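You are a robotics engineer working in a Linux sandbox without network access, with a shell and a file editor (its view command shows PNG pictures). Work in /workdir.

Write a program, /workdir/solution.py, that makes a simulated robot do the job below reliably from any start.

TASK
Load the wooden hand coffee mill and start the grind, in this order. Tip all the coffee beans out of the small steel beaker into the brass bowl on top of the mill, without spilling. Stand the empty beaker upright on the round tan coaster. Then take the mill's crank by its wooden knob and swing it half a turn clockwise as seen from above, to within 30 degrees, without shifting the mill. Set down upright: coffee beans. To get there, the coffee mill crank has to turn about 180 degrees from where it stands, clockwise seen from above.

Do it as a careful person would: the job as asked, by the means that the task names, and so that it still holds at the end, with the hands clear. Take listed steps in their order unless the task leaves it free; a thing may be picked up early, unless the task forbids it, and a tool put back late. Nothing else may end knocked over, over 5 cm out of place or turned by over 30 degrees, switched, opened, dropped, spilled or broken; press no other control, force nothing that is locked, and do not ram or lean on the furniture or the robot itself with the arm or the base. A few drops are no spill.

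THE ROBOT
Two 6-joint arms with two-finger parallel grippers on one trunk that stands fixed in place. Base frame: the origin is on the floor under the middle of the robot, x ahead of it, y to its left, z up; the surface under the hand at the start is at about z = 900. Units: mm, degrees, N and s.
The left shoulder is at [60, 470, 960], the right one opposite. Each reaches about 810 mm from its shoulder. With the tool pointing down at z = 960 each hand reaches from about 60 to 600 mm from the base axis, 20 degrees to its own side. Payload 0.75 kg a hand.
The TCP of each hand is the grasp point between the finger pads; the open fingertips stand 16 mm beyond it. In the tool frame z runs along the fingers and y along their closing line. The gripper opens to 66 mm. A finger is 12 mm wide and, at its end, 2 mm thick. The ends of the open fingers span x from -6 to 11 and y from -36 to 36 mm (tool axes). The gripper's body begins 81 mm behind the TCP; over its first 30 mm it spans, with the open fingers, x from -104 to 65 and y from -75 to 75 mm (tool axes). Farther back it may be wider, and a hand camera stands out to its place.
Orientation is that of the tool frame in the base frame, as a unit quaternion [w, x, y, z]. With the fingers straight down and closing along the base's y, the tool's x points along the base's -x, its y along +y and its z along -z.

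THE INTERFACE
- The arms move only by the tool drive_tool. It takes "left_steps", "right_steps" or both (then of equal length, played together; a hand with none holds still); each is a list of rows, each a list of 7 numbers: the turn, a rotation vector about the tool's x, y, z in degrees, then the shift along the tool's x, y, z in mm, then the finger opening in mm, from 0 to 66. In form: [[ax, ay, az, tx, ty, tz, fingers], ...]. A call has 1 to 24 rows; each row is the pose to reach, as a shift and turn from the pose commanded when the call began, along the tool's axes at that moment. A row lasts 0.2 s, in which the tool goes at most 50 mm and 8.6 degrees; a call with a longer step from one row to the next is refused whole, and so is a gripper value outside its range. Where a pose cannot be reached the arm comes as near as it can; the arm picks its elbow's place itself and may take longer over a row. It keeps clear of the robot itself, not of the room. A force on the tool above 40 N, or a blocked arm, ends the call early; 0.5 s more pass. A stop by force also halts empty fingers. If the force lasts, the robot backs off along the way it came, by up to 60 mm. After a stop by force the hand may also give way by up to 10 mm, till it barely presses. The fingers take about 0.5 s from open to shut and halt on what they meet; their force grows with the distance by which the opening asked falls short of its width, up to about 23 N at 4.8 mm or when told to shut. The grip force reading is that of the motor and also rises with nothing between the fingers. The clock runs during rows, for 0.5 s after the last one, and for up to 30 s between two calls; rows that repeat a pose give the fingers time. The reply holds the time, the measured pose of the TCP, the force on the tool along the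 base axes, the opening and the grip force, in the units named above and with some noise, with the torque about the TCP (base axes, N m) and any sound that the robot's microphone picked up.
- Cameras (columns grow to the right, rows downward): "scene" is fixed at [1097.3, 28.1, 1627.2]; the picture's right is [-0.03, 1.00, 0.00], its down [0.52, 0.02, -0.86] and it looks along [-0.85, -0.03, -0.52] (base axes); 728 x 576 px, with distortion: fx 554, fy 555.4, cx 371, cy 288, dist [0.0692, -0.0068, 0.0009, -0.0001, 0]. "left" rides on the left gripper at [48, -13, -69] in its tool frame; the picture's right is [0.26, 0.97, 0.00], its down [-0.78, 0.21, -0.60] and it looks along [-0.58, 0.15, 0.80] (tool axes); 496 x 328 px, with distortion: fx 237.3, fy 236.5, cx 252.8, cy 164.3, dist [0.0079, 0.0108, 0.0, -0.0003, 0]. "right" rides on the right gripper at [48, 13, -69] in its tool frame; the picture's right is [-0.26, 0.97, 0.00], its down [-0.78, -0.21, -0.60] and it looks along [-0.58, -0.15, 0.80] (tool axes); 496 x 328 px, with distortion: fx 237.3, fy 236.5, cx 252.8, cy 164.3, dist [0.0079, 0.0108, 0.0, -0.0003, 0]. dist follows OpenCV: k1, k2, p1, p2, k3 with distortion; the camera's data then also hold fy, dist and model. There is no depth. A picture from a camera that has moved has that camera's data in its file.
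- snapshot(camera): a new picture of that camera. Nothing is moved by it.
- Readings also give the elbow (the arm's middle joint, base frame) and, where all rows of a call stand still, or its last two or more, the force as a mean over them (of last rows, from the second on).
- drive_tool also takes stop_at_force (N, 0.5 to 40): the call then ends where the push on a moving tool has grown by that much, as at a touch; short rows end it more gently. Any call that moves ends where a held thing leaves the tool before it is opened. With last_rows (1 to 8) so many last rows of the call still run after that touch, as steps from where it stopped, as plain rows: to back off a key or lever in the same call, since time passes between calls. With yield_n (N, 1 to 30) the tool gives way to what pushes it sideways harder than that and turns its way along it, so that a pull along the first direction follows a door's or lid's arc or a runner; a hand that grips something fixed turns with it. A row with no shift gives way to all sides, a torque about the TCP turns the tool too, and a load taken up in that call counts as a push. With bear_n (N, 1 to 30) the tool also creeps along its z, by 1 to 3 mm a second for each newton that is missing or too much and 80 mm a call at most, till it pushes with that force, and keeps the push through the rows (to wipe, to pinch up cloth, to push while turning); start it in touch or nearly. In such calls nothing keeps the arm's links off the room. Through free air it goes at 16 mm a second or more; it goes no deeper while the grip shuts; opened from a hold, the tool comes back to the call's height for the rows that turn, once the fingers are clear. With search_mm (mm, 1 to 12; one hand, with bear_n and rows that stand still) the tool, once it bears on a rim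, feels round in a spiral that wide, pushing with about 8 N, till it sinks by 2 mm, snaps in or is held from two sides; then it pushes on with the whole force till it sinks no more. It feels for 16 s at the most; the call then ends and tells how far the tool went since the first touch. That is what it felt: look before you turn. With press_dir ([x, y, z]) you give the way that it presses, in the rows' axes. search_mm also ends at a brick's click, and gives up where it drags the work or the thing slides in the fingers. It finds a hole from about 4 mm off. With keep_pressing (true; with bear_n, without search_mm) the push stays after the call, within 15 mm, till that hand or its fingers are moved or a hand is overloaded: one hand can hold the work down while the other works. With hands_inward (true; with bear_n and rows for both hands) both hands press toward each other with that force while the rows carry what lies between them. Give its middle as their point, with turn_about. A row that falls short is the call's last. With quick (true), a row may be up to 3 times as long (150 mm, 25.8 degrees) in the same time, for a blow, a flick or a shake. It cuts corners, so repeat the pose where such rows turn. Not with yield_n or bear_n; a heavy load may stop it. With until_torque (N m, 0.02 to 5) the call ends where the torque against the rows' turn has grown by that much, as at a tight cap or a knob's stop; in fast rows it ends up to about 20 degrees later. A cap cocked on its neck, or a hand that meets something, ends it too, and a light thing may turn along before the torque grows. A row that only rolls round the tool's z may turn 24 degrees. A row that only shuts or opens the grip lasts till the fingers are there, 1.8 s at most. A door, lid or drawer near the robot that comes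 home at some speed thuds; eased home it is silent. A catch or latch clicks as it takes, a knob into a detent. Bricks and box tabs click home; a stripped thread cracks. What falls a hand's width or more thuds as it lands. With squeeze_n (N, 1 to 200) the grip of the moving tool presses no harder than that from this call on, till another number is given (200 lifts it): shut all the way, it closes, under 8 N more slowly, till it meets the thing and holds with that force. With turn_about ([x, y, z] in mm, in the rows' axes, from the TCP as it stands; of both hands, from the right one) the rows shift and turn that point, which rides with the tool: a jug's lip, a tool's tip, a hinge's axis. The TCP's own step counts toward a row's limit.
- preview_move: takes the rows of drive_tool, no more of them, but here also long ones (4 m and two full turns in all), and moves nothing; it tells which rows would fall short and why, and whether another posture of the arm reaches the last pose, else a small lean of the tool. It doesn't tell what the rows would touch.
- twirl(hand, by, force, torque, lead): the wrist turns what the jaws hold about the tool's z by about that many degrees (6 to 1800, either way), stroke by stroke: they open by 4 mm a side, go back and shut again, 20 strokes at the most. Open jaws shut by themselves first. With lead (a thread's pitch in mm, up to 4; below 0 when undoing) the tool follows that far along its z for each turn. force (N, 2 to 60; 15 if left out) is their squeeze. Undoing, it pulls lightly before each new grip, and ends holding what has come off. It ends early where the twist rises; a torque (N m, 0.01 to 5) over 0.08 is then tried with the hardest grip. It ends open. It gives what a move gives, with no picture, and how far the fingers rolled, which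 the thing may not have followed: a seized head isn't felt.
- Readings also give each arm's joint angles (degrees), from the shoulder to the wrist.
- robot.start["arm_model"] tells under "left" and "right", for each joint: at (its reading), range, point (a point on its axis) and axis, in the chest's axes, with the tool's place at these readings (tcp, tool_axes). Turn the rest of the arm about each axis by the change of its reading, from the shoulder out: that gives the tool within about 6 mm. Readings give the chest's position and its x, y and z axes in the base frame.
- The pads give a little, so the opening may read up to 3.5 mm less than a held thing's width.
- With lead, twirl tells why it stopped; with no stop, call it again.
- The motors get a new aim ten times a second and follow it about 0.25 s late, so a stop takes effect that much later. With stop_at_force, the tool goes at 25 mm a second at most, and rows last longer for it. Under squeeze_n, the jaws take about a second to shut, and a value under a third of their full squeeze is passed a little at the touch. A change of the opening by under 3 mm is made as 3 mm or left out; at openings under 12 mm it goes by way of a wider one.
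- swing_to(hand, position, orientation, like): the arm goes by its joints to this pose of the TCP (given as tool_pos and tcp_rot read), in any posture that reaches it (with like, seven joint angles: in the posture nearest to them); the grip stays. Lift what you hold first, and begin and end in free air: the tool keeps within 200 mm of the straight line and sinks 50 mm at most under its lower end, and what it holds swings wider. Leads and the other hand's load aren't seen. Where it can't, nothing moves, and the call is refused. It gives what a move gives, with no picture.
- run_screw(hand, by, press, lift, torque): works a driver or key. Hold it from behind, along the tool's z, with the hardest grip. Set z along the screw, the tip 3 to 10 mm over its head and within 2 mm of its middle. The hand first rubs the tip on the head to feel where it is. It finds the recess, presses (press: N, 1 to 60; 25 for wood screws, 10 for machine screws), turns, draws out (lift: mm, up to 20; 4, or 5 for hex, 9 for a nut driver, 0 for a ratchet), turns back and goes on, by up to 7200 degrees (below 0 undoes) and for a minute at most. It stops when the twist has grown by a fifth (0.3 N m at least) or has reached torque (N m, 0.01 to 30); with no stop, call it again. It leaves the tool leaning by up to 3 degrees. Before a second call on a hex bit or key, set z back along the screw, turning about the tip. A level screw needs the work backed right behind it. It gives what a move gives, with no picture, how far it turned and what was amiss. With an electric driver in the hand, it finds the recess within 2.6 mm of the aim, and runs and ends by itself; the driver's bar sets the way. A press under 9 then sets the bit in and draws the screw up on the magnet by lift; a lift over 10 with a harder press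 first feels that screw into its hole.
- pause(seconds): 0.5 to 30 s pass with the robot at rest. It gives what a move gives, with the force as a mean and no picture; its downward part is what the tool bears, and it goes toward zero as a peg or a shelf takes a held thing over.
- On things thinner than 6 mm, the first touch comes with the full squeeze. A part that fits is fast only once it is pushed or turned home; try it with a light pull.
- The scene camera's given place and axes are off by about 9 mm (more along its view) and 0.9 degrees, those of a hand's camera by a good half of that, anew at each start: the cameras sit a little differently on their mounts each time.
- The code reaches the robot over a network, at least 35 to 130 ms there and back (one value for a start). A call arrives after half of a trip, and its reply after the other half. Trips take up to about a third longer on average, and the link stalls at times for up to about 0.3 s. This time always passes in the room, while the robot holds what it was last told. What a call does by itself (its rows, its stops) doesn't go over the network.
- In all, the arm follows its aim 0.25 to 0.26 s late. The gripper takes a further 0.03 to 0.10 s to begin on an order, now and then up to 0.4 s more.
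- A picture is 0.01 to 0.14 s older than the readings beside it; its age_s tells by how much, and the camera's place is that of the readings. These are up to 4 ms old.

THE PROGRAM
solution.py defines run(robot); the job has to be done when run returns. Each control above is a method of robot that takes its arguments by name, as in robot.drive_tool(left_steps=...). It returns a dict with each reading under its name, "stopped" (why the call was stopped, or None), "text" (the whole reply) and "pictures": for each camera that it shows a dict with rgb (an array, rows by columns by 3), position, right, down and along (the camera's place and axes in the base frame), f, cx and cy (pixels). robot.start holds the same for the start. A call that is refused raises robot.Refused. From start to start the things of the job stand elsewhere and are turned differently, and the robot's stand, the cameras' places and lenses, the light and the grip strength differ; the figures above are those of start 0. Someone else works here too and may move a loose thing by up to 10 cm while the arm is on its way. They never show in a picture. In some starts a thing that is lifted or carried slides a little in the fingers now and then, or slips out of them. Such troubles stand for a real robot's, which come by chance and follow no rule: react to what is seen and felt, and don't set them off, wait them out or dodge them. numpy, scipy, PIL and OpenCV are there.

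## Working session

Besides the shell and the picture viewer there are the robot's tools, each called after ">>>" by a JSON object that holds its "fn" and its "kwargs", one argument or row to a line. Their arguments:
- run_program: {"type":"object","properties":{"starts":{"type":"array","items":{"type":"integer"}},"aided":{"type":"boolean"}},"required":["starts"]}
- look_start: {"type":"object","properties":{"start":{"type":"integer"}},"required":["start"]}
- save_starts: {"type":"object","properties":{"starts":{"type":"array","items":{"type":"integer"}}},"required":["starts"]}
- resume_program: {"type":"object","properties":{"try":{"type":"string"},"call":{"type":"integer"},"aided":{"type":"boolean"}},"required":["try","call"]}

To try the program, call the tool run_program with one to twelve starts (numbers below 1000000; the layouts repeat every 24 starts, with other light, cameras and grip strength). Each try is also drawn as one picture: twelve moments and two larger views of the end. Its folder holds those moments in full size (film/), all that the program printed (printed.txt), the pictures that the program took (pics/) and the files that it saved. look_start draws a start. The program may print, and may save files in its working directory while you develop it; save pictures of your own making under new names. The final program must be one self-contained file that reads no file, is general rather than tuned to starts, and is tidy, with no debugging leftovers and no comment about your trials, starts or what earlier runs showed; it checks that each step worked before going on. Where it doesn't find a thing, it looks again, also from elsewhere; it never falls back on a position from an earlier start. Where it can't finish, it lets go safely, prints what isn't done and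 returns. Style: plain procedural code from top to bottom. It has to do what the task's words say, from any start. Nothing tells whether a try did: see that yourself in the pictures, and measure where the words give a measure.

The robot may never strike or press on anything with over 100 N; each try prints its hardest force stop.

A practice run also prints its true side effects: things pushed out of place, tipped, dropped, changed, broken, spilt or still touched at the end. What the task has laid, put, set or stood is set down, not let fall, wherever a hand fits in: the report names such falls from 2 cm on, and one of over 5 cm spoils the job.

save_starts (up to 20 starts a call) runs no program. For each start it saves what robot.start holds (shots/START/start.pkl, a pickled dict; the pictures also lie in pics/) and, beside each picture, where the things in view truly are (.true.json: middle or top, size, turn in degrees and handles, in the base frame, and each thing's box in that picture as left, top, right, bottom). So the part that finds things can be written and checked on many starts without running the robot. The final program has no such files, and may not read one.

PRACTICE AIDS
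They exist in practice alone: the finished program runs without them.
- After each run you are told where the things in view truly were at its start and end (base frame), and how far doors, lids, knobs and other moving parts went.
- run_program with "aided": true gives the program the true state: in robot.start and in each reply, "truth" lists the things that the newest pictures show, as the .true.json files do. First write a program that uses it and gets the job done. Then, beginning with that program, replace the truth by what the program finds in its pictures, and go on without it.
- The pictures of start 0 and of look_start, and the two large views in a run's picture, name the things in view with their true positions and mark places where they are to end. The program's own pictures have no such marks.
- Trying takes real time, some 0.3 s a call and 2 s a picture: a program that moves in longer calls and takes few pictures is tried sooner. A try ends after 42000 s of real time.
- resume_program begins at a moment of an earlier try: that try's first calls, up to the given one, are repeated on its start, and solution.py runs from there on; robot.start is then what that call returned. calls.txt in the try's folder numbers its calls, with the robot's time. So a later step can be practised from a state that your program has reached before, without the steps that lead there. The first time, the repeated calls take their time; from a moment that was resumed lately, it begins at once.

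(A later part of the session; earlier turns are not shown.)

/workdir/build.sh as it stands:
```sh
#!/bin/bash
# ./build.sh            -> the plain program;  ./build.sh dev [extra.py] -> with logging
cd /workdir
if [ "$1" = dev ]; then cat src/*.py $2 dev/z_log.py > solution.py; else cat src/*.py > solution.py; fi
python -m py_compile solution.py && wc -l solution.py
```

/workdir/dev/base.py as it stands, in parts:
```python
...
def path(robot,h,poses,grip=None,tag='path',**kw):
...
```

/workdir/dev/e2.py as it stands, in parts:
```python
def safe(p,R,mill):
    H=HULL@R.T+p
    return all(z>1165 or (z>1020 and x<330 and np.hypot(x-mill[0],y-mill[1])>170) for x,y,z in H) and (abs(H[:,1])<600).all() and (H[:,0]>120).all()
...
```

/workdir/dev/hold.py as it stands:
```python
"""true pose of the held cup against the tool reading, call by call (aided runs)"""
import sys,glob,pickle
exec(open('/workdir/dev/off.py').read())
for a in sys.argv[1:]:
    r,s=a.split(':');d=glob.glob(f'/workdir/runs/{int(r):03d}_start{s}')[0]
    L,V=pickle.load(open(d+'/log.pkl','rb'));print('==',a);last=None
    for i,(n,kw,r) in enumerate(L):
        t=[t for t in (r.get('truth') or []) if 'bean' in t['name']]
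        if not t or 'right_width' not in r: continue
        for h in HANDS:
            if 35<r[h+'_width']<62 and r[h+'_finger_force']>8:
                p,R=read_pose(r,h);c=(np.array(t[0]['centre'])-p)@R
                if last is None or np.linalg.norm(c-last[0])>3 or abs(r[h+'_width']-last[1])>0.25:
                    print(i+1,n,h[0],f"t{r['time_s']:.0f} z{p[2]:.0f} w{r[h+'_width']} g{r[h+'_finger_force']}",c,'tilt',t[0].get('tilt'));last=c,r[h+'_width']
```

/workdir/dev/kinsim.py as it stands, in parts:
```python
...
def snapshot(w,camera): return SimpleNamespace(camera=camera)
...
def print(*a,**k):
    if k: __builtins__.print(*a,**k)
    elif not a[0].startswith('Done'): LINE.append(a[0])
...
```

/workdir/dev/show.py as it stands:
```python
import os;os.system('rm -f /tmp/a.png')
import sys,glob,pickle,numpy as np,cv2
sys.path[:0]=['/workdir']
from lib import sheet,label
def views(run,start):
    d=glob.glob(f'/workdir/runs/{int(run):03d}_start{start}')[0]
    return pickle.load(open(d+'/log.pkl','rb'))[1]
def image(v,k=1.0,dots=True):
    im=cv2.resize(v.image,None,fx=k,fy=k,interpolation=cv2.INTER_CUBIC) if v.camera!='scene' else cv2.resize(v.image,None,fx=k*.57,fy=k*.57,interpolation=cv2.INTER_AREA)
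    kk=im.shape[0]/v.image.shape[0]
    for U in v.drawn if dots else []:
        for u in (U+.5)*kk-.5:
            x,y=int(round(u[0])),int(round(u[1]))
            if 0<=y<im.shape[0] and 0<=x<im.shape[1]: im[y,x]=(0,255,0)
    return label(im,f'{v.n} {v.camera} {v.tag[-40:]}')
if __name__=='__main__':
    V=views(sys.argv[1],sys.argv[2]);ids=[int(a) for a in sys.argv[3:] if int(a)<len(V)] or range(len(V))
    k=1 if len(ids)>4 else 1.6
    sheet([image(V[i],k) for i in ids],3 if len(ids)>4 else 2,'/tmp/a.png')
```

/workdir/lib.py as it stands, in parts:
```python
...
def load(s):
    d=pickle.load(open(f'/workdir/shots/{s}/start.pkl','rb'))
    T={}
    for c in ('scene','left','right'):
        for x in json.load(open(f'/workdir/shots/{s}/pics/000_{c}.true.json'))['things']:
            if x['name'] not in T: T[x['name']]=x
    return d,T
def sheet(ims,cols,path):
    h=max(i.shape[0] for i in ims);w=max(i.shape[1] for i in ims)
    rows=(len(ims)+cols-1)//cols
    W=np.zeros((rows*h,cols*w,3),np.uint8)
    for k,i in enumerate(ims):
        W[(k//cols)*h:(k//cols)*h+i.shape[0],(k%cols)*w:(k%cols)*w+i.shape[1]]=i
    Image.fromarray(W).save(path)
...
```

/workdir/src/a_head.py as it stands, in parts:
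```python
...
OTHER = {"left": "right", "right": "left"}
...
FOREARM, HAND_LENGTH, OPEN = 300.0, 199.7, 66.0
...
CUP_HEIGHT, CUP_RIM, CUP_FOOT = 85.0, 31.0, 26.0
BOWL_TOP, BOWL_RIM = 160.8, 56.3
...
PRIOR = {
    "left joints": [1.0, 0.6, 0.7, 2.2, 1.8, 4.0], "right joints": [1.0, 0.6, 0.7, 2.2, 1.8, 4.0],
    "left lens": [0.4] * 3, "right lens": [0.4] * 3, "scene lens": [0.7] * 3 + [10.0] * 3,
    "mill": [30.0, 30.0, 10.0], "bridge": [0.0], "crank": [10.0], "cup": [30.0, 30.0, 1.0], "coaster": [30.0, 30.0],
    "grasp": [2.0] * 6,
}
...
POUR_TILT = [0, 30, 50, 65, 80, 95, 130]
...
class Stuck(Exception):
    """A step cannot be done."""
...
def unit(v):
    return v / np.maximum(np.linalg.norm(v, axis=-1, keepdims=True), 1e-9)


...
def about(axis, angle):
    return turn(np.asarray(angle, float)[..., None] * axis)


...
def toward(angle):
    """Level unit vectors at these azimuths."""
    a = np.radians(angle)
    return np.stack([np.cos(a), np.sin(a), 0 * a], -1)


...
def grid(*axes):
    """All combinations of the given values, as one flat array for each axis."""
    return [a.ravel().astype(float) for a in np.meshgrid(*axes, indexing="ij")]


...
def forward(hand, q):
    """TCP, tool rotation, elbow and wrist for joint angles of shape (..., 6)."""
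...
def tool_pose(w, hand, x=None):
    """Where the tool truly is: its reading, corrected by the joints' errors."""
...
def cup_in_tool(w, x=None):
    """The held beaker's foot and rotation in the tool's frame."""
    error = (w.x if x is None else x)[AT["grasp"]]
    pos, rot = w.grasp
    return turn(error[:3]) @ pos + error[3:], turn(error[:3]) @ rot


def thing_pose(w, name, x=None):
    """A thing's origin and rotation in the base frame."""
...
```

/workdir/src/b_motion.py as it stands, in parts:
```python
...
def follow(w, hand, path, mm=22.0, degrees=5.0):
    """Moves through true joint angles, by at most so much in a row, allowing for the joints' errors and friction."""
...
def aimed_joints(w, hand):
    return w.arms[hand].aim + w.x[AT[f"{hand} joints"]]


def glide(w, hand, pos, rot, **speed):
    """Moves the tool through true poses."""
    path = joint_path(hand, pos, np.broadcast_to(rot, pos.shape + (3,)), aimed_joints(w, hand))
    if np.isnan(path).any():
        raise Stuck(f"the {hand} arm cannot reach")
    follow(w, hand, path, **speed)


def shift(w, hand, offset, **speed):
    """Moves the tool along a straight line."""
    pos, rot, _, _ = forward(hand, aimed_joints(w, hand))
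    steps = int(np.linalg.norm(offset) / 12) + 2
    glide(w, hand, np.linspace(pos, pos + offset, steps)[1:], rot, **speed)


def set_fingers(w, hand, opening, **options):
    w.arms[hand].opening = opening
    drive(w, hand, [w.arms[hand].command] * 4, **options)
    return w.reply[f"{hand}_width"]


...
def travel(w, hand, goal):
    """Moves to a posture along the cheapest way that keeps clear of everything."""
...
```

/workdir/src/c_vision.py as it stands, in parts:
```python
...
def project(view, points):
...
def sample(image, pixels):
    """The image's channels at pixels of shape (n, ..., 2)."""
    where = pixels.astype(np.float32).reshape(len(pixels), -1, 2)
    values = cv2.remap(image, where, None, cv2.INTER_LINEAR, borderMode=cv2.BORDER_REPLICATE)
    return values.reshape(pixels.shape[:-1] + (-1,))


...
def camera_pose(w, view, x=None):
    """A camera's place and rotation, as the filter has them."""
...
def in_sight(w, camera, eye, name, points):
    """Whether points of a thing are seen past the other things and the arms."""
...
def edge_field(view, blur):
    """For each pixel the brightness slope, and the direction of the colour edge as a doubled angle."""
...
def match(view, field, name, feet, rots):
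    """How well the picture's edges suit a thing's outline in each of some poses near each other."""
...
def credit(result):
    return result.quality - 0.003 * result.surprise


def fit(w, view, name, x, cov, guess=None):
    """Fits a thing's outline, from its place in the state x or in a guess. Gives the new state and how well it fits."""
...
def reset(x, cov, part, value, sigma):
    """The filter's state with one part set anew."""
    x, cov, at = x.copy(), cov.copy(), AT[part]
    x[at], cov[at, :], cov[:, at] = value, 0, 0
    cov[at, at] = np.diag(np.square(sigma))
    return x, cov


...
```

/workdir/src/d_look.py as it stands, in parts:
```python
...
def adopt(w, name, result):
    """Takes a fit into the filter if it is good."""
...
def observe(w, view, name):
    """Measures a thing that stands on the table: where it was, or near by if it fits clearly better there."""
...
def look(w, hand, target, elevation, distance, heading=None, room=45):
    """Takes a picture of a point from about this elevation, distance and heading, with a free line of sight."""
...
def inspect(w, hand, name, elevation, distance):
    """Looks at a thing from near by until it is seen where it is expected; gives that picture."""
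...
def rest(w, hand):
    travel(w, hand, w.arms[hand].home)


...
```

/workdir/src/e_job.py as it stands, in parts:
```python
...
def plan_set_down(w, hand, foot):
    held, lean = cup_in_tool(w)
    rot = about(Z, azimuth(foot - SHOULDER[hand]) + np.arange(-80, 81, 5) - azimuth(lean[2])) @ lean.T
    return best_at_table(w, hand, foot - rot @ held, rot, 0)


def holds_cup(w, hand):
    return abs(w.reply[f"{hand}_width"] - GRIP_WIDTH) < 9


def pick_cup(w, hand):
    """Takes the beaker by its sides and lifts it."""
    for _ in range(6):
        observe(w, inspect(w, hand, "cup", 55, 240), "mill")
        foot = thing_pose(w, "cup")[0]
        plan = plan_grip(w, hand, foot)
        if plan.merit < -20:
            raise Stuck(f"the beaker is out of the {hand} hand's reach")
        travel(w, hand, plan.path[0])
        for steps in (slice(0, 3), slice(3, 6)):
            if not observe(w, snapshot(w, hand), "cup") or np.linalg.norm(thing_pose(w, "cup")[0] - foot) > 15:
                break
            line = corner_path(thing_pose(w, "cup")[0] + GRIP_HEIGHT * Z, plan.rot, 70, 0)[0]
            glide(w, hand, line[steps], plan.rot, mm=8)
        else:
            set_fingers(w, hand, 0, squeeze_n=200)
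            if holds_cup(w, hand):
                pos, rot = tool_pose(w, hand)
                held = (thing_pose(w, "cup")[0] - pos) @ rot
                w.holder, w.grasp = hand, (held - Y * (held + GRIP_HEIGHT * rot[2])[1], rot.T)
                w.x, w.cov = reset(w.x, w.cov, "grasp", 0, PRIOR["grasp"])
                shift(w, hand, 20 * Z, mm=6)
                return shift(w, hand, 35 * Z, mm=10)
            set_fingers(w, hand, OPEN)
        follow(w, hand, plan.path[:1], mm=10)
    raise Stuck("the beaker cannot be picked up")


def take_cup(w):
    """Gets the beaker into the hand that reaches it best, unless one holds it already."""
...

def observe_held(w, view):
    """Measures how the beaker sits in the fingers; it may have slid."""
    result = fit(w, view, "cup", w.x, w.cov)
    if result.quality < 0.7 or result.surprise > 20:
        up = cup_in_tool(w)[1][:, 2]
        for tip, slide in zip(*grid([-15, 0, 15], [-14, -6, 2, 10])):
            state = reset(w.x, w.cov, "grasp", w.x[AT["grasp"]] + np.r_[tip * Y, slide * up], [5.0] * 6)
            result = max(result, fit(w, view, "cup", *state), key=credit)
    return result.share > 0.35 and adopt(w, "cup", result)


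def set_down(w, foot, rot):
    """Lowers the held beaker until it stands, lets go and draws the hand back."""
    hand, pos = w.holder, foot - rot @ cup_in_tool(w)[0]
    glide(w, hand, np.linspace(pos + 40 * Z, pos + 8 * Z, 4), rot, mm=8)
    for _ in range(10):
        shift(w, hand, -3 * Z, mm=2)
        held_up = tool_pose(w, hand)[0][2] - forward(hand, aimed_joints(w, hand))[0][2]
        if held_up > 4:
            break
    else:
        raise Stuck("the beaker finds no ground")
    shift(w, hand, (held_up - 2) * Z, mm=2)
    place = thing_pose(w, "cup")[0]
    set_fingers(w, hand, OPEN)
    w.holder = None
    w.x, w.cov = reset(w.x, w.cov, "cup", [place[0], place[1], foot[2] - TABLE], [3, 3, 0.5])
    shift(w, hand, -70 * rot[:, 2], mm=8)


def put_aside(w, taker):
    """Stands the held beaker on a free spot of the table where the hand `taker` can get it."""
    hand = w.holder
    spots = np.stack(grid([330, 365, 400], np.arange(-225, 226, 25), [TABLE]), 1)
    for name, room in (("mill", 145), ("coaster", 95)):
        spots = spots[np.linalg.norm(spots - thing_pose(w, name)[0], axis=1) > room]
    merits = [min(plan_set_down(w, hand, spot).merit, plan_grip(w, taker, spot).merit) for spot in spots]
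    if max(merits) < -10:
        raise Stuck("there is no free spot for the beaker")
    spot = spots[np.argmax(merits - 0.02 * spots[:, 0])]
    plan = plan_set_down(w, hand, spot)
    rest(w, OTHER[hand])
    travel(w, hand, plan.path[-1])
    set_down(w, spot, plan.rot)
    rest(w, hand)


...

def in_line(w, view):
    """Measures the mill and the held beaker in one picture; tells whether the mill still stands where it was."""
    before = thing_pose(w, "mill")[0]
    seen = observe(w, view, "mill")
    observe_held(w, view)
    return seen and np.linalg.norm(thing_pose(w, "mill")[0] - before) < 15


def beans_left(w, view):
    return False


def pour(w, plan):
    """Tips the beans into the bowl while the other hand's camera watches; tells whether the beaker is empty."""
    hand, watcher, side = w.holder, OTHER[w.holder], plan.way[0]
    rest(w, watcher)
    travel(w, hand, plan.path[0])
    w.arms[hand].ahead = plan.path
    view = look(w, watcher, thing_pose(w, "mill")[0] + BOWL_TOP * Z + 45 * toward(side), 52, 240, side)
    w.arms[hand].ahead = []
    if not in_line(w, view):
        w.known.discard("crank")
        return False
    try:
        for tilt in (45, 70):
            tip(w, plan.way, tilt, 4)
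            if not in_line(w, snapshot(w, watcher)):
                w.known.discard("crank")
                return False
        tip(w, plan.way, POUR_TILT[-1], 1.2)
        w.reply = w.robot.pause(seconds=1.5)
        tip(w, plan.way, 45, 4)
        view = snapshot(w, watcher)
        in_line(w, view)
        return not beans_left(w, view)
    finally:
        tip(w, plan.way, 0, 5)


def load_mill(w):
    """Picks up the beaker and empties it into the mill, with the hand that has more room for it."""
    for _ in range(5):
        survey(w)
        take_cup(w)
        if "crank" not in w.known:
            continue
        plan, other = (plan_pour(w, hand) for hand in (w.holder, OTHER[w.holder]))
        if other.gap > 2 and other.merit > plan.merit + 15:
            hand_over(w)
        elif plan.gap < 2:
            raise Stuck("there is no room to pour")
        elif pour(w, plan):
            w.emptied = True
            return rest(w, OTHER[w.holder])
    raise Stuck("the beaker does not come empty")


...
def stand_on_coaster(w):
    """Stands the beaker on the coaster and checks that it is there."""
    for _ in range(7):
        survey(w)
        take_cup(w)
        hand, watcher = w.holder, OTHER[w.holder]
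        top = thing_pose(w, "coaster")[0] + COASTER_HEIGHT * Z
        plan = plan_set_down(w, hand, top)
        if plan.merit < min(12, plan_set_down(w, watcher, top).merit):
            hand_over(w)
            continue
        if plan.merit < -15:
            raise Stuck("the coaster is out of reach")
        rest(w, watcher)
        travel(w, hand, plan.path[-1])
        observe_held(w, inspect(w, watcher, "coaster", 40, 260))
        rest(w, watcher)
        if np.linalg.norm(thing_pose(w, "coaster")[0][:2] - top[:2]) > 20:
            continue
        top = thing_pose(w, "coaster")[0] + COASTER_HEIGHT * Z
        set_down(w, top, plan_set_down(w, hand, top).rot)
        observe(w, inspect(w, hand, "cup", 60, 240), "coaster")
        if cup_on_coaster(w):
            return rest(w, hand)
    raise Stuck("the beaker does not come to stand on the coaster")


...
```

View /tmp/a.png

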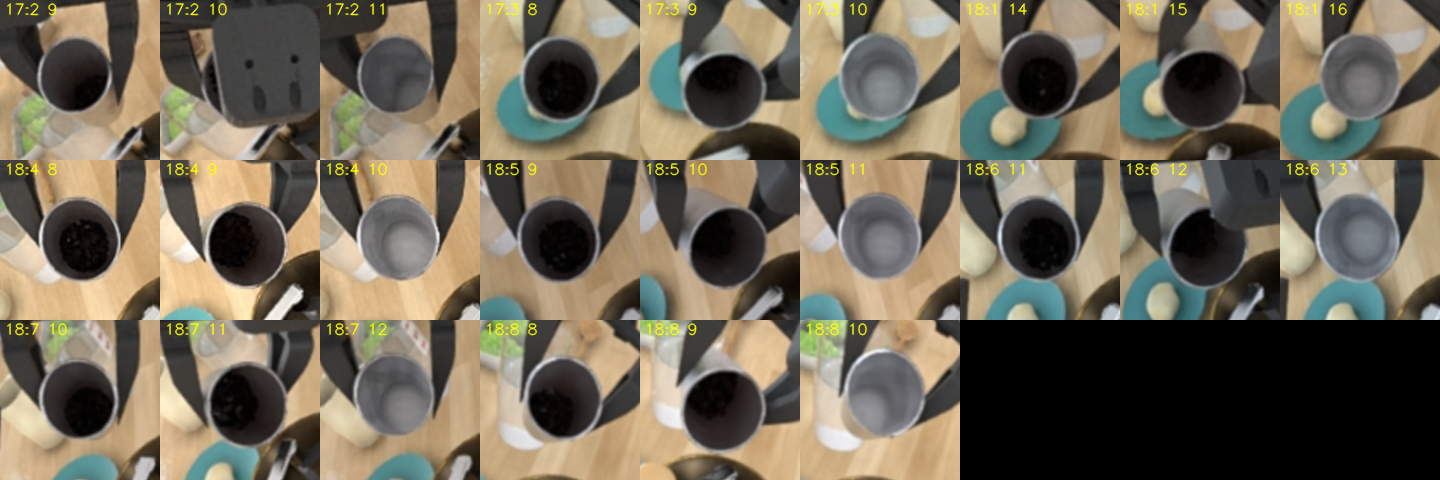

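```bash
cd /workdir && python - <<'E'
import re
p='src/e_job.py';s=open(p).read()

old=s[s.index('def observe_held(w, view):'):s.index('def set_down(w, foot, rot):')]
new='''def observe_held(w, view):
    """Measures the held beaker with the other hand's camera, which ties the two arms together."""
    result = fit(w, view, "cup", w.x, w.cov)
    return result.share > 0.35 and result.surprise < 30 and adopt(w, "cup", result)


def check_hold(w):
    """Measures with the hand's own camera how the beaker has slid and turned in the fingers; tells if it is safe."""
    view = snapshot(w, w.holder)
    (pos, rot), (foot, lean) = tool_pose(w, w.holder), w.grasp
    field, scores, errors = edge_field(view, 3), [], []
    for tip, down in zip(*grid(np.arange(-36, 37, 4), np.arange(-26, 60, 12))):
        slides = np.stack(grid(down + np.arange(0, 12, 2), [0], np.arange(-24, 34, 2)), 1)
        score = match(view, field, "cup", pos + (about(Y, tip) @ foot + slides) @ rot.T, rot @ about(Y, tip) @ lean)
        scores.append(score.max())
        errors.append(np.r_[tip * Y, slides[score.argmax()]])
    slid = [fit(w, view, "cup", *reset(w.x, w.cov, "grasp", errors[k], PRIOR["grasp"])) for k in np.argsort(scores)[-4:]]
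    still, slid = fit(w, view, "cup", w.x, w.cov), max(slid, key=lambda each: credit(each) * each.share ** 0.5)
    unmoved = still.surprise < 20 and still.quality * still.share ** 0.5 > slid.quality * slid.share ** 0.5 - 0.05
    if not adopt(w, "cup", still if unmoved else slid):
        return False
    foot, lean = cup_in_tool(w)
    height = -foot @ lean[:, 2]
    return 25 < height < 66 and (foot + height * lean[:, 2])[2] < 9


'''
s=s.replace(old,new)

old=s[s.index('def set_down(w, foot, rot):'):s.index('    shift(w, hand, (held_up - 2) * Z, mm=2)')]
new='''def set_down(w, foot, rot):
    """Lowers the held beaker until it stands, lets go and draws the hand back."""
    hand, pos = w.holder, foot - rot @ cup_in_tool(w)[0]
    height = max(tool_pose(w, hand)[0][2] - pos[2], 20)
    glide(w, hand, (pos + height * Z)[None], rot, mm=8)
    while True:
        step = 3 if height < 12 else min(height - 8, 10)
        height -= step
        shift(w, hand, -step * Z, mm=max(step / 2, 2))
        held_up = tool_pose(w, hand)[0][2] - forward(hand, aimed_joints(w, hand))[0][2]
        if held_up > (4 if height < 12 else 6):
            break
        if height < -22:
            raise Stuck("the beaker finds no ground")
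'''
s=s.replace(old,new)

old=s[s.index('                shift(w, hand, 20 * Z, mm=6)'):s.index('        follow(w, hand, plan.path[:1], mm=10)')]
new='''                shift(w, hand, 20 * Z, mm=6)
                shift(w, hand, 35 * Z, mm=10)
                if check_hold(w):
                    return
                set_down(w, foot, level_hold(w))
                continue
            set_fingers(w, hand, OPEN)
'''
s=s.replace(old,new)
s=s.replace('''def set_down(w, foot, rot):''','''def level_hold(w):
    """The tool's rotation nearest to the present one in which the held beaker is upright."""
    axis = thing_pose(w, "cup")[1][:, 2]
    return about(unit(np.cross(axis, Z)), np.degrees(np.arccos(min(axis[2], 1)))) @ tool_pose(w, w.holder)[1]


def set_down(w, foot, rot):''')

old=s[s.index('def in_line(w, view):'):s.index('def load_mill(w):')]
new='''def in_line(w, view):
    """Measures the mill and the held beaker in one picture; tells whether the mill still stands where it was."""
    before = thing_pose(w, "mill")[0]
    seen = observe(w, view, "mill")
    observe_held(w, view)
    if not seen or np.linalg.norm(thing_pose(w, "mill")[0] - before) > 15:
        w.known.discard("crank")
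    return "crank" in w.known


def beans_left(w, view):
    """Whether black beans show in the bright steel beaker, in a picture that looks into it."""
    view.eye, view.rot = camera_pose(w, view)
    foot, rot = thing_pose(w, "cup")
    radius, angle = grid(np.arange(2, 25, 2), np.arange(0, 360, 6))
    mouth = foot + (radius[:, None] * toward(angle) + CUP_HEIGHT * Z) @ rot.T
    light = sample(view.image, project(view, mouth[in_sight(w, view.camera, view.eye, "cup", mouth)])).mean(-1)
    return np.sum(light < 0.2 * np.median(view.image)) > 5


def pour(w, plan):
    """Tips the beans into the bowl while the other hand's camera watches; tells whether the beaker is empty."""
    hand, watcher, side = w.holder, OTHER[w.holder], plan.way[0]
    rest(w, watcher)
    travel(w, hand, plan.path[0])
    check_hold(w)
    w.arms[hand].ahead = plan.path
    view = look(w, watcher, thing_pose(w, "mill")[0] + BOWL_TOP * Z + 45 * toward(side), 52, 240, side)
    w.arms[hand].ahead = []
    if not in_line(w, view):
        return False
    try:
        for tilt in (45, 70):
            tip(w, plan.way, tilt, 4)
            check_hold(w)
            if not in_line(w, snapshot(w, watcher)):
                return False
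        for tilt in (82, 94, 108, POUR_TILT[-1]):
            tip(w, plan.way, tilt, 1.2)
            check_hold(w)
        tip(w, plan.way, 45, 4)
        view = snapshot(w, watcher)
        in_line(w, view)
        return not beans_left(w, view)
    finally:
        if holds_cup(w, hand):
            tip(w, plan.way, 0, 5)


'''
s=s.replace(old,new)
s=s.replace('''        observe_held(w, inspect(w, watcher, "coaster", 40, 260))''','''        check_hold(w)
        observe_held(w, inspect(w, watcher, "coaster", 40, 260))''')
s=s.replace('''    travel(w, hand, plan.path[-1])
    set_down(w, spot, plan.rot)''','''    travel(w, hand, plan.path[-1])
    check_hold(w)
    set_down(w, spot, level_hold(w))''')
s=s.replace("set_down(w, top, plan_set_down(w, hand, top).rot)","set_down(w, top, level_hold(w))")
open(p,'w').write(s)
E
./build.sh dev
```

```text
1534 solution.py
```

>>> {"fn": "run_program", "kwargs": {
  "starts": [0,2,6],
  "aided": true
}}

```text
start 0: the program ran to its end; ended at 331 s after 213 calls; force stops 0; side effects: none; picture: runs/019_start0/film.png
truly, at the start (base frame, mm): coffee bean cup middle [333.0, -164.0, 943.0], turned 158.0 degrees; coffee mill middle [470.0, -63.0, 992.0], turned 90.0 degrees; coaster middle [398.0, 158.0, 903.0], turned -1.0 degrees; coffee mill crank middle [505.0, -21.0, 1113.0], turned to 40.0 degrees (shut 0.0, open 360.0); egg cup middle [330.0, -613.0, 924.0], turned 90.0 degrees; water jug middle [581.0, -392.0, 975.0], turned -100.0 degrees; kitchen scale tare button middle [569.0, 345.0, 919.0], slid to -0.0 (shut 0.0, open 2.0); wooden spoon middle [560.0, -640.0, 908.0], turned -87.0 degrees; kitchen scale middle [655.0, 400.0, 909.0], turned -90.0 degrees
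truly, at the end (base frame, mm): coffee bean cup middle [396.0, 161.0, 950.0], turned 144.0 degrees; coffee mill middle [470.0, -63.0, 992.0], turned 90.0 degrees; coaster middle [398.0, 158.0, 904.0], turned -1.0 degrees; coffee mill crank middle [438.0, -107.0, 1114.0], turned to 215.6 degrees (shut 0.0, open 360.0); egg cup middle [330.0, -613.0, 924.0], turned 90.0 degrees; water jug middle [581.0, -392.0, 975.0], turned -100.0 degrees; kitchen scale tare button middle [569.0, 345.0, 919.0], slid to -0.0 (shut 0.0, open 2.0); wooden spoon middle [560.0, -640.0, 908.0], turned -87.0 degrees; kitchen scale middle [655.0, 400.0, 909.0], turned -90.0 degrees
truly, parts that move: coffee mill crank turns from 0 (shut) to 360 (open) degrees: 40 at the start, 40 to 215.6 on the way, 215.6 at the end; kitchen scale tare button slides from 0 (shut) to 2 (open) mm: -0 at the start, -0 to -0 on the way, -0 at the end; soda maker button slides from 0 (shut) to 12 (open) mm: -0 at the start, -0 to -0 on the way, -0 at the end
Done: the beans are in the mill, the beaker stands on the coaster and the crank is turned.

start 2: the program ran to its end; ended at 241 s after 151 calls; force stops 0; side effects: none; picture: runs/019_start2/film.png
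truly, at the start (base frame, mm): coffee bean cup middle [400.0, -291.0, 943.0], turned 157.0 degrees; coffee mill middle [466.0, -110.0, 992.0], turned 63.0 degrees; coaster middle [418.0, 123.0, 903.0], turned 155.0 degrees; coffee mill crank middle [516.0, -89.0, 1113.0], turned to 40.0 degrees (shut 0.0, open 360.0); egg cup middle [330.0, -596.0, 924.0], turned 90.0 degrees; water jug middle [581.0, -392.0, 975.0], turned -100.0 degrees; wooden spoon middle [560.0, -640.0, 908.0], turned -87.0 degrees; kitchen scale middle [655.0, 400.0, 909.0], turned -90.0 degrees
truly, at the end (base frame, mm): coffee bean cup middle [418.0, 120.0, 950.0], turned -144.0 degrees; coffee mill middle [466.0, -110.0, 992.0], turned 63.0 degrees; coaster middle [418.0, 123.0, 904.0], turned 155.0 degrees; coffee mill crank middle [418.0, -135.0, 1114.0], turned to 214.9 degrees (shut 0.0, open 360.0); egg cup middle [330.0, -596.0, 924.0], turned 90.0 degrees; water jug middle [581.0, -392.0, 975.0], turned -100.0 degrees; wooden spoon middle [560.0, -640.0, 908.0], turned -87.0 degrees
truly, parts that move: coffee mill crank turns from 0 (shut) to 360 (open) degrees: 40 at the start, 40 to 214.9 on the way, 214.9 at the end; kitchen scale tare button slides from 0 (shut) to 2 (open) mm: -0 at the start, -0 to -0 on the way, -0 at the end; soda maker button slides from 0 (shut) to 12 (open) mm: -0 at the start, -0 to -0 on the way, -0 at the end
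Done: the beans are in the mill, the beaker stands on the coaster and the crank is turned.

start 6: the program ran to its end; ended at 243 s after 154 calls; force stops 0; side effects: none; picture: runs/019_start6/film.png
truly, at the start (base frame, mm): coffee bean cup middle [306.0, -332.0, 943.0], turned -32.0 degrees; coffee mill middle [450.0, -64.0, 992.0], turned 84.0 degrees; coaster middle [292.0, 65.0, 903.0], turned -100.0 degrees; coffee mill crank middle [490.0, -26.0, 1113.0], turned to 40.0 degrees (shut 0.0, open 360.0); egg cup middle [330.0, -609.0, 924.0], turned 90.0 degrees; water jug middle [581.0, -442.0, 975.0], turned -100.0 degrees; kitchen scale tare button middle [569.0, 295.0, 919.0], slid to -0.0 (shut 0.0, open 2.0); wooden spoon middle [560.0, -690.0, 908.0], turned -87.0 degrees
truly, at the end (base frame, mm): coffee bean cup middle [291.0, 65.0, 950.0], turned 86.0 degrees; coffee mill middle [450.0, -65.0, 992.0], turned 83.0 degrees; coaster middle [292.0, 65.0, 904.0], turned -100.0 degrees; coffee mill crank middle [415.0, -106.0, 1114.0], turned to 213.7 degrees (shut 0.0, open 360.0); egg cup middle [330.0, -609.0, 924.0], turned 90.0 degrees; water jug middle [581.0, -442.0, 975.0], turned -100.0 degrees; kitchen scale tare button middle [569.0, 295.0, 919.0], slid to -0.0 (shut 0.0, open 2.0); wooden spoon middle [560.0, -690.0, 908.0], turned -87.0 degrees
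truly, parts that move: coffee mill crank turns from 0 (shut) to 360 (open) degrees: 40 at the start, 40 to 213.7 on the way, 213.7 at the end; kitchen scale tare button slides from 0 (shut) to 2 (open) mm: -0 at the start, -0 to -0 on the way, -0 at the end; soda maker button slides from 0 (shut) to 12 (open) mm: -0 at the start, -0 to -0 on the way, -0 at the end
Done: the beans are in the mill, the beaker stands on the coaster and the crank is turned.
```

```bash
cd /workdir && ./lg 19 0 | sed -n '/set_fingers/,/stand_on_coaster\/set_down\/set_fingers/p' | grep -E "check_hold| cup |set_fingers|set_down" | sed 's/ at \[[^]]*\]//; s/ q\[.*\] w/ w/' | head -70; python dev/hold.py 19:0 19:2 19:6 | awk '/==/{print;next}{if($6!=w){print;w=$6}}'; python - <<'E'
import sys;sys.path[:0]=['/workdir/dev']
from show import *
ims=[]
for s,k in((0,5),(2,2),(6,2)):
    V=[v for v in views(19,s) if 'check_hold' in v.tag]
    for v in (V[:k] if s==0 else [V[0],V[5]]): ims.append(image(v,1))
sheet(ims,3,'/tmp/a.png')
E
```

```text
22 t30.2 take_cup/pick_cup/set_fingers r n4 pos[ 343.3 -174.6 942.4] w54.4 g23.1
 picture 7 right take_cup/pick_cup/check_hold
 poor cup q0.28 sh0.45 su1
 adopt cup q0.74 sh0.32 su0 moved [ 8. 8.6 -29.4] err [-0.1 1.2 1. ] tilt 14/12 [ 0.1 -15.1 -0.2 28.4 0.1 11.5]
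27 t36.7 pick_cup/set_down/glide r n3 pos[ 346.2 -169.5 994.3] w56.3 g22.9
28 t38.1 set_down/shift/glide r n3 pos[ 346.8 -168.9 985.6] w56.3 g23.0
29 t39.2 set_down/shift/glide r n3 pos[ 347.2 -169.5 980.9] w56.3 g23.7
30 t40.2 set_down/shift/glide r n2 pos[ 347.4 -168.6 977.7] w56.3 g22.8
31 t41.1 set_down/shift/glide r n2 pos[ 348.3 -170. 975.4] w56.3 g23.0
32 t42.1 set_down/shift/glide r n2 pos[ 349.3 -169.6 975.2] w56.3 g22.7
33 t43.0 set_down/shift/glide r n2 pos[ 349.8 -168.3 975. ] w56.3 g23.1
34 t44.2 set_down/shift/glide r n3 pos[ 348.8 -169. 974.6] w56.3 g22.7
35 t45.9 pick_cup/set_down/set_fingers r n4 pos[ 348.5 -169. 974.7] w65.9 g0.0
36 t48.9 set_down/shift/glide r n12 pos[ 309.3 -209.5 1015.7] w65.9 g0.0
 adopt cup q0.90 sh1.00 su1 moved [ 0.2 -0.6 -0. ] err [ 2. -0.7 -0.5] tilt 0/0 
 adopt cup q0.85 sh0.74 su0 moved [0.1 0. 0. ] err [ 1.9 -1.4 -0.5] tilt 0/0 
 poor cup q0.41 sh0.72 su1
 poor cup q0.60 sh0.72 su35
 adopt cup q0.82 sh0.72 su0 moved [-3. 3.2 -0. ] err [-1.2 1.8 -0.5] tilt 0/0 
49 t66.4 take_cup/pick_cup/set_fingers r n4 pos[ 345.4 -175.9 942.2] w54.4 g23.0
 picture 11 right take_cup/pick_cup/check_hold
 poor cup q0.35 sh0.42 su2
 adopt cup q0.92 sh0.32 su0 moved [ 4.9 5.8 -27.9] err [0.2 1. 0.5] tilt 10/9 [ -0.3 -11.3 0.6 26.7 -0.1 9.7]
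54 t72.8 pick_cup/set_down/glide r n4 pos[ 351.7 -174.6 994.7] w56.0 g22.4
55 t74.5 set_down/shift/glide r n5 pos[ 352.8 -174. 987.1] w56.0 g23.2
56 t76.5 set_down/shift/glide r n7 pos[ 356.6 -175.5 984.4] w56.0 g23.1
57 t77.4 set_down/shift/glide r n2 pos[ 356.2 -173.5 986.1] w56.0 g23.2
58 t79.0 pick_cup/set_down/set_fingers r n4 pos[ 356.1 -173.3 986.6] w65.9 g0.1
59 t83.1 set_down/shift/glide r n18 pos[ 306.5 -211.1 1020. ] w65.9 g0.1
 adopt cup q0.91 sh1.00 su1 moved [-0.3 -1.9 -0. ] err [ 3.9 -0.1 -0.5] tilt 0/0 
 adopt cup q0.86 sh0.72 su0 moved [ 0.1 -0.2 0. ] err [ 2.9 -1.5 -0.6] tilt 0/0 
 poor cup q0.49 sh0.73 su3
 poor cup q0.56 sh0.73 su35
 adopt cup q0.87 sh0.72 su0 moved [-3.2 3.3 0.1] err [-0.2 1.9 -0.5] tilt 0/0 
72 t100.8 take_cup/pick_cup/set_fingers r n4 pos[ 346.1 -180.3 943.1] w54.4 g23.0
 picture 15 right take_cup/pick_cup/check_hold
 adopt cup q0.90 sh0.46 su0 moved [0.9 0.2 0.1] err [-0.3 2.3 -0.1] tilt 1/1 [ 0. 0.1 -0.1 -0.4 -0.5 0.7]
 picture 16 right load_mill/pour/check_hold
 poor cup q0.40 sh0.45 su1
 FAIL cup q0.44 sh0.72 su0 moved [0. 0. 0.] err [ 2.3 7.4 -3.8] tilt 0/1 [ 0. 0.1 -0.1 -0.4 -0.5 0.7]
 adopt cup q0.89 sh0.95 su14 moved [ 2.4 -3.7 3.3] err [ 4.9 3.4 -0.6] tilt 0/0 [-0.1 0.2 0.1 -0.5 -0.7 0.1]
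 picture 18 right load_mill/pour/check_hold
 adopt cup q0.86 sh0.40 su0 moved [-2.6 -0.6 3.7] err [ 4.1 -0. 2.6] tilt 45/45 [-0.2 0.4 0.4 -2. -0.4 -4. ]
 adopt cup q0.68 sh1.00 su10 moved [ 0.6 1.1 -3.4] err [ 5.1 0.3 -0.7] tilt 45/45 [-0.2 0.7 0.4 -2.1 -0.4 -3.3]
 picture 20 right load_mill/pour/check_hold
 adopt cup q0.93 sh0.41 su1 moved [-0.1 0.2 -0.1] err [ 5. 1.2 -0.6] tilt 70/70 [-0.2 0.6 0.5 -2.1 -0.4 -3.6]
 adopt cup q0.77 sh0.73 su3 moved [ 1. 0.9 -0.3] err [ 5.8 1.3 -1.2] tilt 70/70 [-0.2 0.5 0.4 -2. -0.4 -3.6]
 picture 22 right load_mill/pour/check_hold
 adopt cup q0.88 sh0.40 su0 moved [-0. 0. -0.] err [ 5.4 2.1 -0.8] tilt 82/82 [-0.2 0.5 0.4 -2. -0.4 -3.7]
 picture 23 right load_mill/pour/check_hold
 adopt cup q0.91 sh0.40 su0 moved [-0. 0. -0.] err [ 5. 2.5 -1.4] tilt 94/94 [-0.2 0.5 0.4 -2. -0.4 -3.8]
 picture 24 right load_mill/pour/check_hold
 adopt cup q0.89 sh0.40 su0 moved [-0. 0. -0.] err [ 4.1 2.2 -1.8] tilt 108/108 [-0.2 0.5 0.4 -2. -0.4 -3.8]
 picture 25 right load_mill/pour/check_hold
 adopt cup q0.92 sh0.40 su0 moved [-0. 0. -0.] err [ 4.4 2.3 -1.8] tilt 130/130 [-0.2 0.5 0.4 -2. -0.4 -3.9]
 adopt cup q0.69 sh1.00 su0 moved [ 0. 0.1 -0.6] err [ 7. 1. -4.7] tilt 45/47 [-0.2 0.5 0.4 -2. -0.4 -3.9]
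 picture 27 right stand_on_coaster/check_hold
 adopt cup q0.87 sh0.44 su0 moved [-3.9 -3.5 6. ] err [ 1.3 1.1 -4.5] tilt 4/4 [ 0. 3.9 -0.1 -6.5 -0.3 -8.3]
 adopt cup q0.83 sh0.63 su2 moved [-0.3 0.9 -0.2] err [ 1.5 0.9 -5.2] tilt 4/4 [-0. 3.9 0. -6.5 -0.4 -8.1]
123 t181.2 stand_on_coaster/set_down/glide r n1 pos[418. 150.9 999.1] w51.5 g21.9
124 t182.2 set_down/shift/glide r n2 pos[417.3 151.2 992.6] w51.5 g21.4
125 t183.1 set_down/shift/glide r n2 pos[416.9 151. 982.5] w51.5 g21.0
126 t184.1 set_down/shift/glide r n2 pos[417. 150.9 972.8] w51.5 g21.2
127 t185.0 set_down/shift/glide r n2 pos[417.2 150.9 962.5] w51.5 g21.6
128 t186.0 set_down/shift/glide r n2 pos[418.1 150.4 952.7] w51.5 g21.7
129 t186.9 set_down/shift/glide r n2 pos[417.9 150.3 949.9] w51.5 g21.6
130 t187.9 set_down/shift/glide r n2 pos[417.9 150.6 946.7] w51.5 g21.1
131 t188.8 set_down/shift/glide r n2 pos[418.2 150.7 944. ] w51.5 g21.3
132 t189.8 set_down/shift/glide r n2 pos[418.4 150.7 941. ] w51.5 g21.2
133 t190.7 set_down/shift/glide r n2 pos[418.5 150.7 940.9] w51.5 g21.4
== 19:0
22 drive_tool r t30 z942 w54.4 g23.1 [-0.3 15.5  0.5] tilt 0
23 drive_tool r t32 z960 w55.7 g22.5 [12.9 14.1  5.3] tilt 12
24 drive_tool r t34 z994 w56.3 g23.5 [29.2 11.3 14.2] tilt 12
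49 drive_tool r t66 z942 w54.4 g23.0 [-0.1 16.5 -0.1] tilt 0
51 drive_tool r t70 z994 w56.0 g22.4 [27.6 10.6 10.5] tilt 9
72 drive_tool r t101 z943 w54.4 g23.0 [ 0.5 15.1  0.5] tilt 0
77 swing_to r t108 z1066 w53.1 g20.6 [-0.2  9.2 -5.5] tilt 2
107 drive_tool r t158 z1090 w52.5 g18.7 [-5.2 -2.2 -9.5] tilt 71
111 drive_tool r t166 z1080 w51.5 g21.0 [ 5.   6.7 -1.7] tilt 4
== 19:2
26 drive_tool r t34 z946 w54.5 g33.1 [ -3.3 -10.9  13.9] tilt 0
33 swing_to r t44 z1059 w54.4 g33.2 [  5.3 -10.3  10.1] tilt 28
34 swing_to r t45 z1200 w54.1 g32.4 [ 9.5 -6.8  7.6] tilt 2
35 swing_to r t48 z1068 w54.2 g31.9 [-4.2 -5.4  0.4] tilt 2
41 drive_tool r t58 z1096 w53.8 g31.5 [ 8.8 -1.   4. ] tilt 43
52 pause r t74 z1108 w53.9 g31.3 [9.8 3.4 9.8] tilt 82
57 drive_tool r t82 z1120 w53.8 g30.7 [ 6.3  5.7 12.3] tilt 108
63 drive_tool r t95 z1103 w53.2 g28.4 [7.5 0.9 5.6] tilt 69
== 19:6
32 drive_tool r t40 z948 w54.5 g32.8 [ 8.1  8.  -6.3] tilt 0
39 swing_to r t50 z1035 w54.4 g32.8 [ 1.1  7.7 -1.4] tilt 36
41 swing_to r t54 z1083 w52.6 g27.1 [11.8  6.1  3. ] tilt 3
```

View /tmp/a.png

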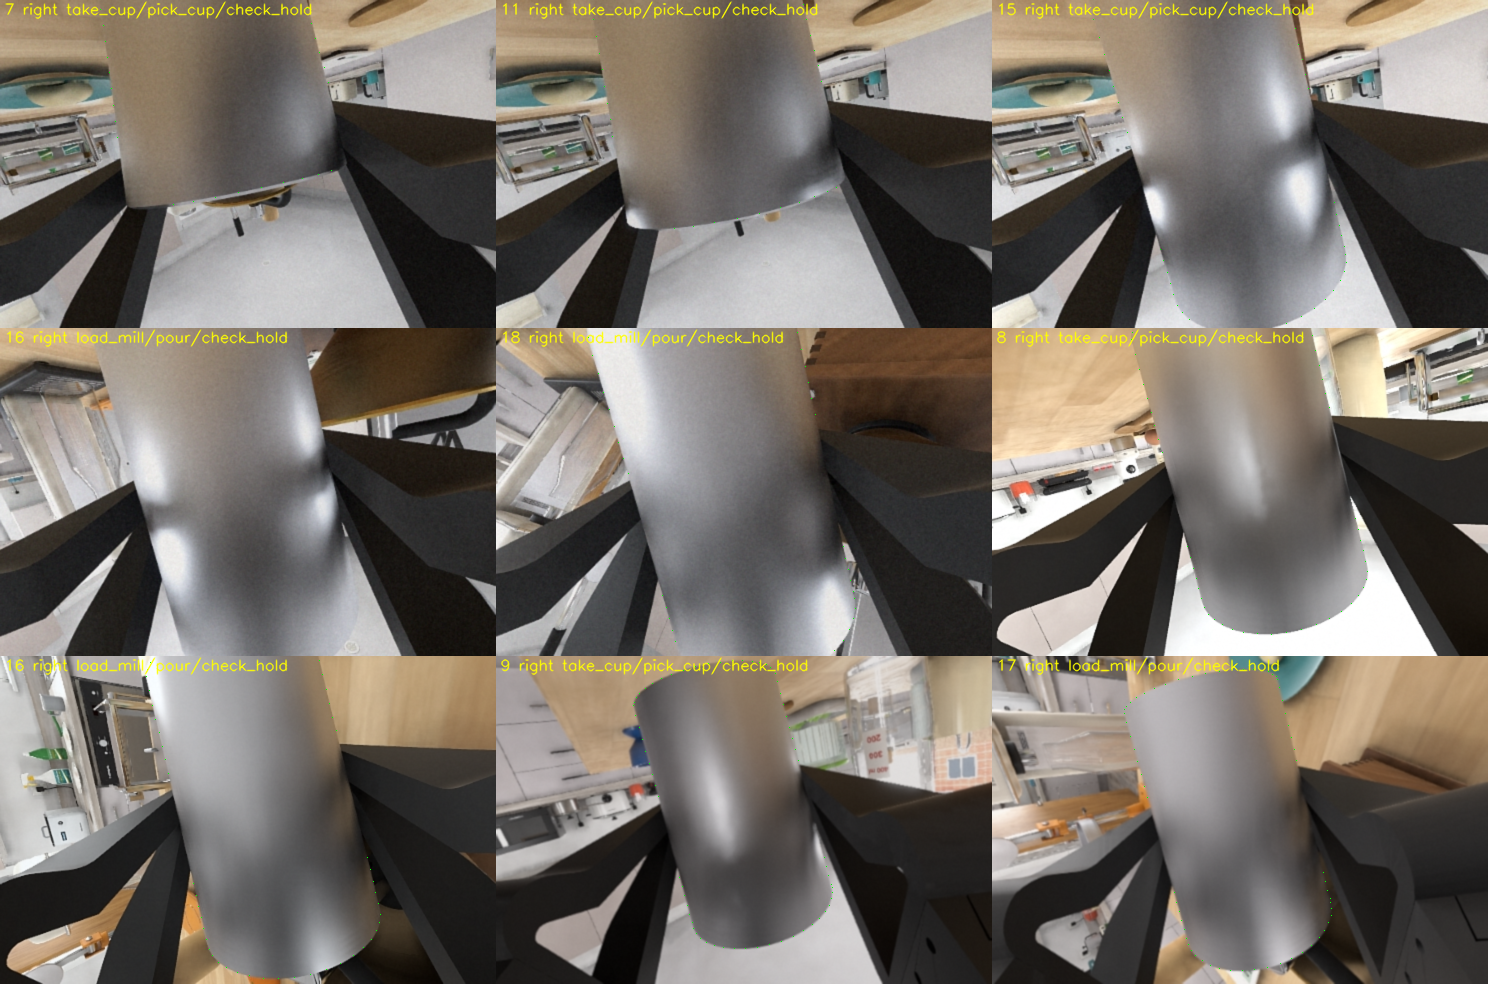

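```bash
cd /workdir && grep -E "^(2[3-9]|3[0-6]|5[0-9]) " runs/019_start0/log.txt | sed 's/ rot\[[^]]*\]//; s/  */ /g; s/^\([0-9]*\) t[0-9.]* [a-z_]*\//\1 /' | cut -c1-150; python - <<'E'
import pickle,numpy as np
L,V=pickle.load(open('/workdir/runs/019_start0/log.pkl','rb'))
print([(i+1,[x['centre'][2] for x in r['truth'] if 'bean' in x['name']]) for i,(n,kw,r) in enumerate(L) if 48<i<60])
E
```

```text
23 shift/glide r n4 pos[ 343.6 -175.2 960.3] miss[ 1. -0.1 -1.5] q[ 47 -7 144 7 -22 -2] F[ -1.8 -3.2 -10.9] w55.7 g22.5
24 shift/glide r n6 pos[ 340.6 -173.5 993.9] miss[-0.7 0.2 -2.9] q[ 47 -12 141 7 -14 -3] F[ -2.4 0.7 -12.8] w56.3 g23.5
27 set_down/glide r n3 pos[ 346.2 -169.5 994.3] miss[-0.4 -0.7 -1.4] q[ 46 -12 131 7 10 -3] F[-9.1 -9.8 -4.8] w56.3 g22.9
28 shift/glide r n3 pos[ 346.8 -168.9 985.6] miss[-0.1 0.1 -0. ] q[ 46 -11 132 11 8 -8] F[2.7 1.2 5.9] w56.3 g23.0
29 shift/glide r n3 pos[ 347.2 -169.5 980.9] miss[ 0.2 -0.4 -0.2] q[ 46 -10 132 11 7 -8] F[1.3 1.1 7.5] w56.3 g23.7
30 shift/glide r n2 pos[ 347.4 -168.6 977.7] miss[ 0.4 0.6 -0.4] q[ 46 -10 132 14 6 -10] F[2.1 0.9 7.3] w56.3 g22.8
31 shift/glide r n2 pos[ 348.3 -170. 975.4] miss[ 1.2 -0.8 0.3] q[ 46 -9 133 9 5 -6] F[-0.8 -1.4 6.1] w56.3 g23.0
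32 shift/glide r n2 pos[ 349.3 -169.6 975.2] miss[ 2.2 -0.4 3.1] q[ 46 -9 133 8 5 -4] F[1.8 0.4 8.6] w56.3 g22.7
33 shift/glide r n2 pos[ 349.8 -168.3 975. ] miss[2.7 0.9 5.9] q[ 46 -9 133 10 4 -6] F[ 1.3 0.3 12. ] w56.3 g23.1
34 shift/glide r n3 pos[ 348.8 -169. 974.6] miss[1.7 0.2 1.5] q[ 46 -9 133 11 5 -9] F[-1.1 0.8 -9.1] w56.3 g22.7
35 set_down/set_fingers r n4 pos[ 348.5 -169. 974.7] miss[1.4 0.2 1.6] q[ 46 -9 132 11 6 -8] F[-0.8 2. -6.4] w65.9 g0.0
36 shift/glide r n12 pos[ 309.3 -209.5 1015.7] miss[ 1.7 -1.3 -0.3] q[ 46 -25 137 5 17 -2] F[10.6 8.6 1.4] w65.9 g0.0
50 shift/glide r n4 pos[ 345.1 -178.6 959.4] miss[ 0.3 -1.1 -2.2] q[ 47 -7 144 7 -22 -3] F[ -1.2 -1.6 -13.1] w54.4 g23.0
51 shift/glide r n6 pos[ 343.8 -176.1 994. ] miss[ 0.3 0.1 -2.6] q[ 47 -12 141 10 -13 -6] F[ 0.5 -0.4 -12.8] w56.0 g22.4
54 set_down/glide r n4 pos[ 351.7 -174.6 994.7] miss[ 1.2 -1.7 -0.7] q[ 46 -12 133 -10 5 14] F[-7.5 -9.3 -5.3] w56.0 g22.4
55 shift/glide r n5 pos[ 352.8 -174. 987.1] miss[-1.1 0.2 -0.4] q[ 46 -11 134 -29 2 32] F[-1.5 4.9 4.9] w56.0 g23.2
56 shift/glide r n7 pos[ 356.6 -175.5 984.4] miss[ 0.8 -3.9 -1. ] q[ 45 -10 134 -57 1 60] F[-2.6 0.3 0.4] w56.0 g23.1
57 shift/glide r n2 pos[ 356.2 -173.5 986.1] miss[ 0.3 -1. -0.4] q[ 46 -10 134 -70 1 73] F[ 3. -0.1 -1.6] w56.0 g23.2
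58 set_down/set_fingers r n4 pos[ 356.1 -173.3 986.6] miss[ 0.2 -0.8 0.1] q[ 46 -10 134 -70 1 73] F[ 3.1 0.4 -2.8] w65.9 g0.1
59 shift/glide r n18 pos[ 306.5 -211.1 1020. ] miss[-0.9 1.1 0.8] q[ 47 -26 140 -3 12 6] F[ 8.3 11.4 0.5] w65.9 g0.1
[(50, [960.0]), (51, [965.0]), (52, [966.0]), (53, [966.0]), (54, [966.0]), (55, [960.0]), (56, [956.0]), (57, [956.0]), (58, [943.0]), (59, [943.0]), (60, [943.0])]
```

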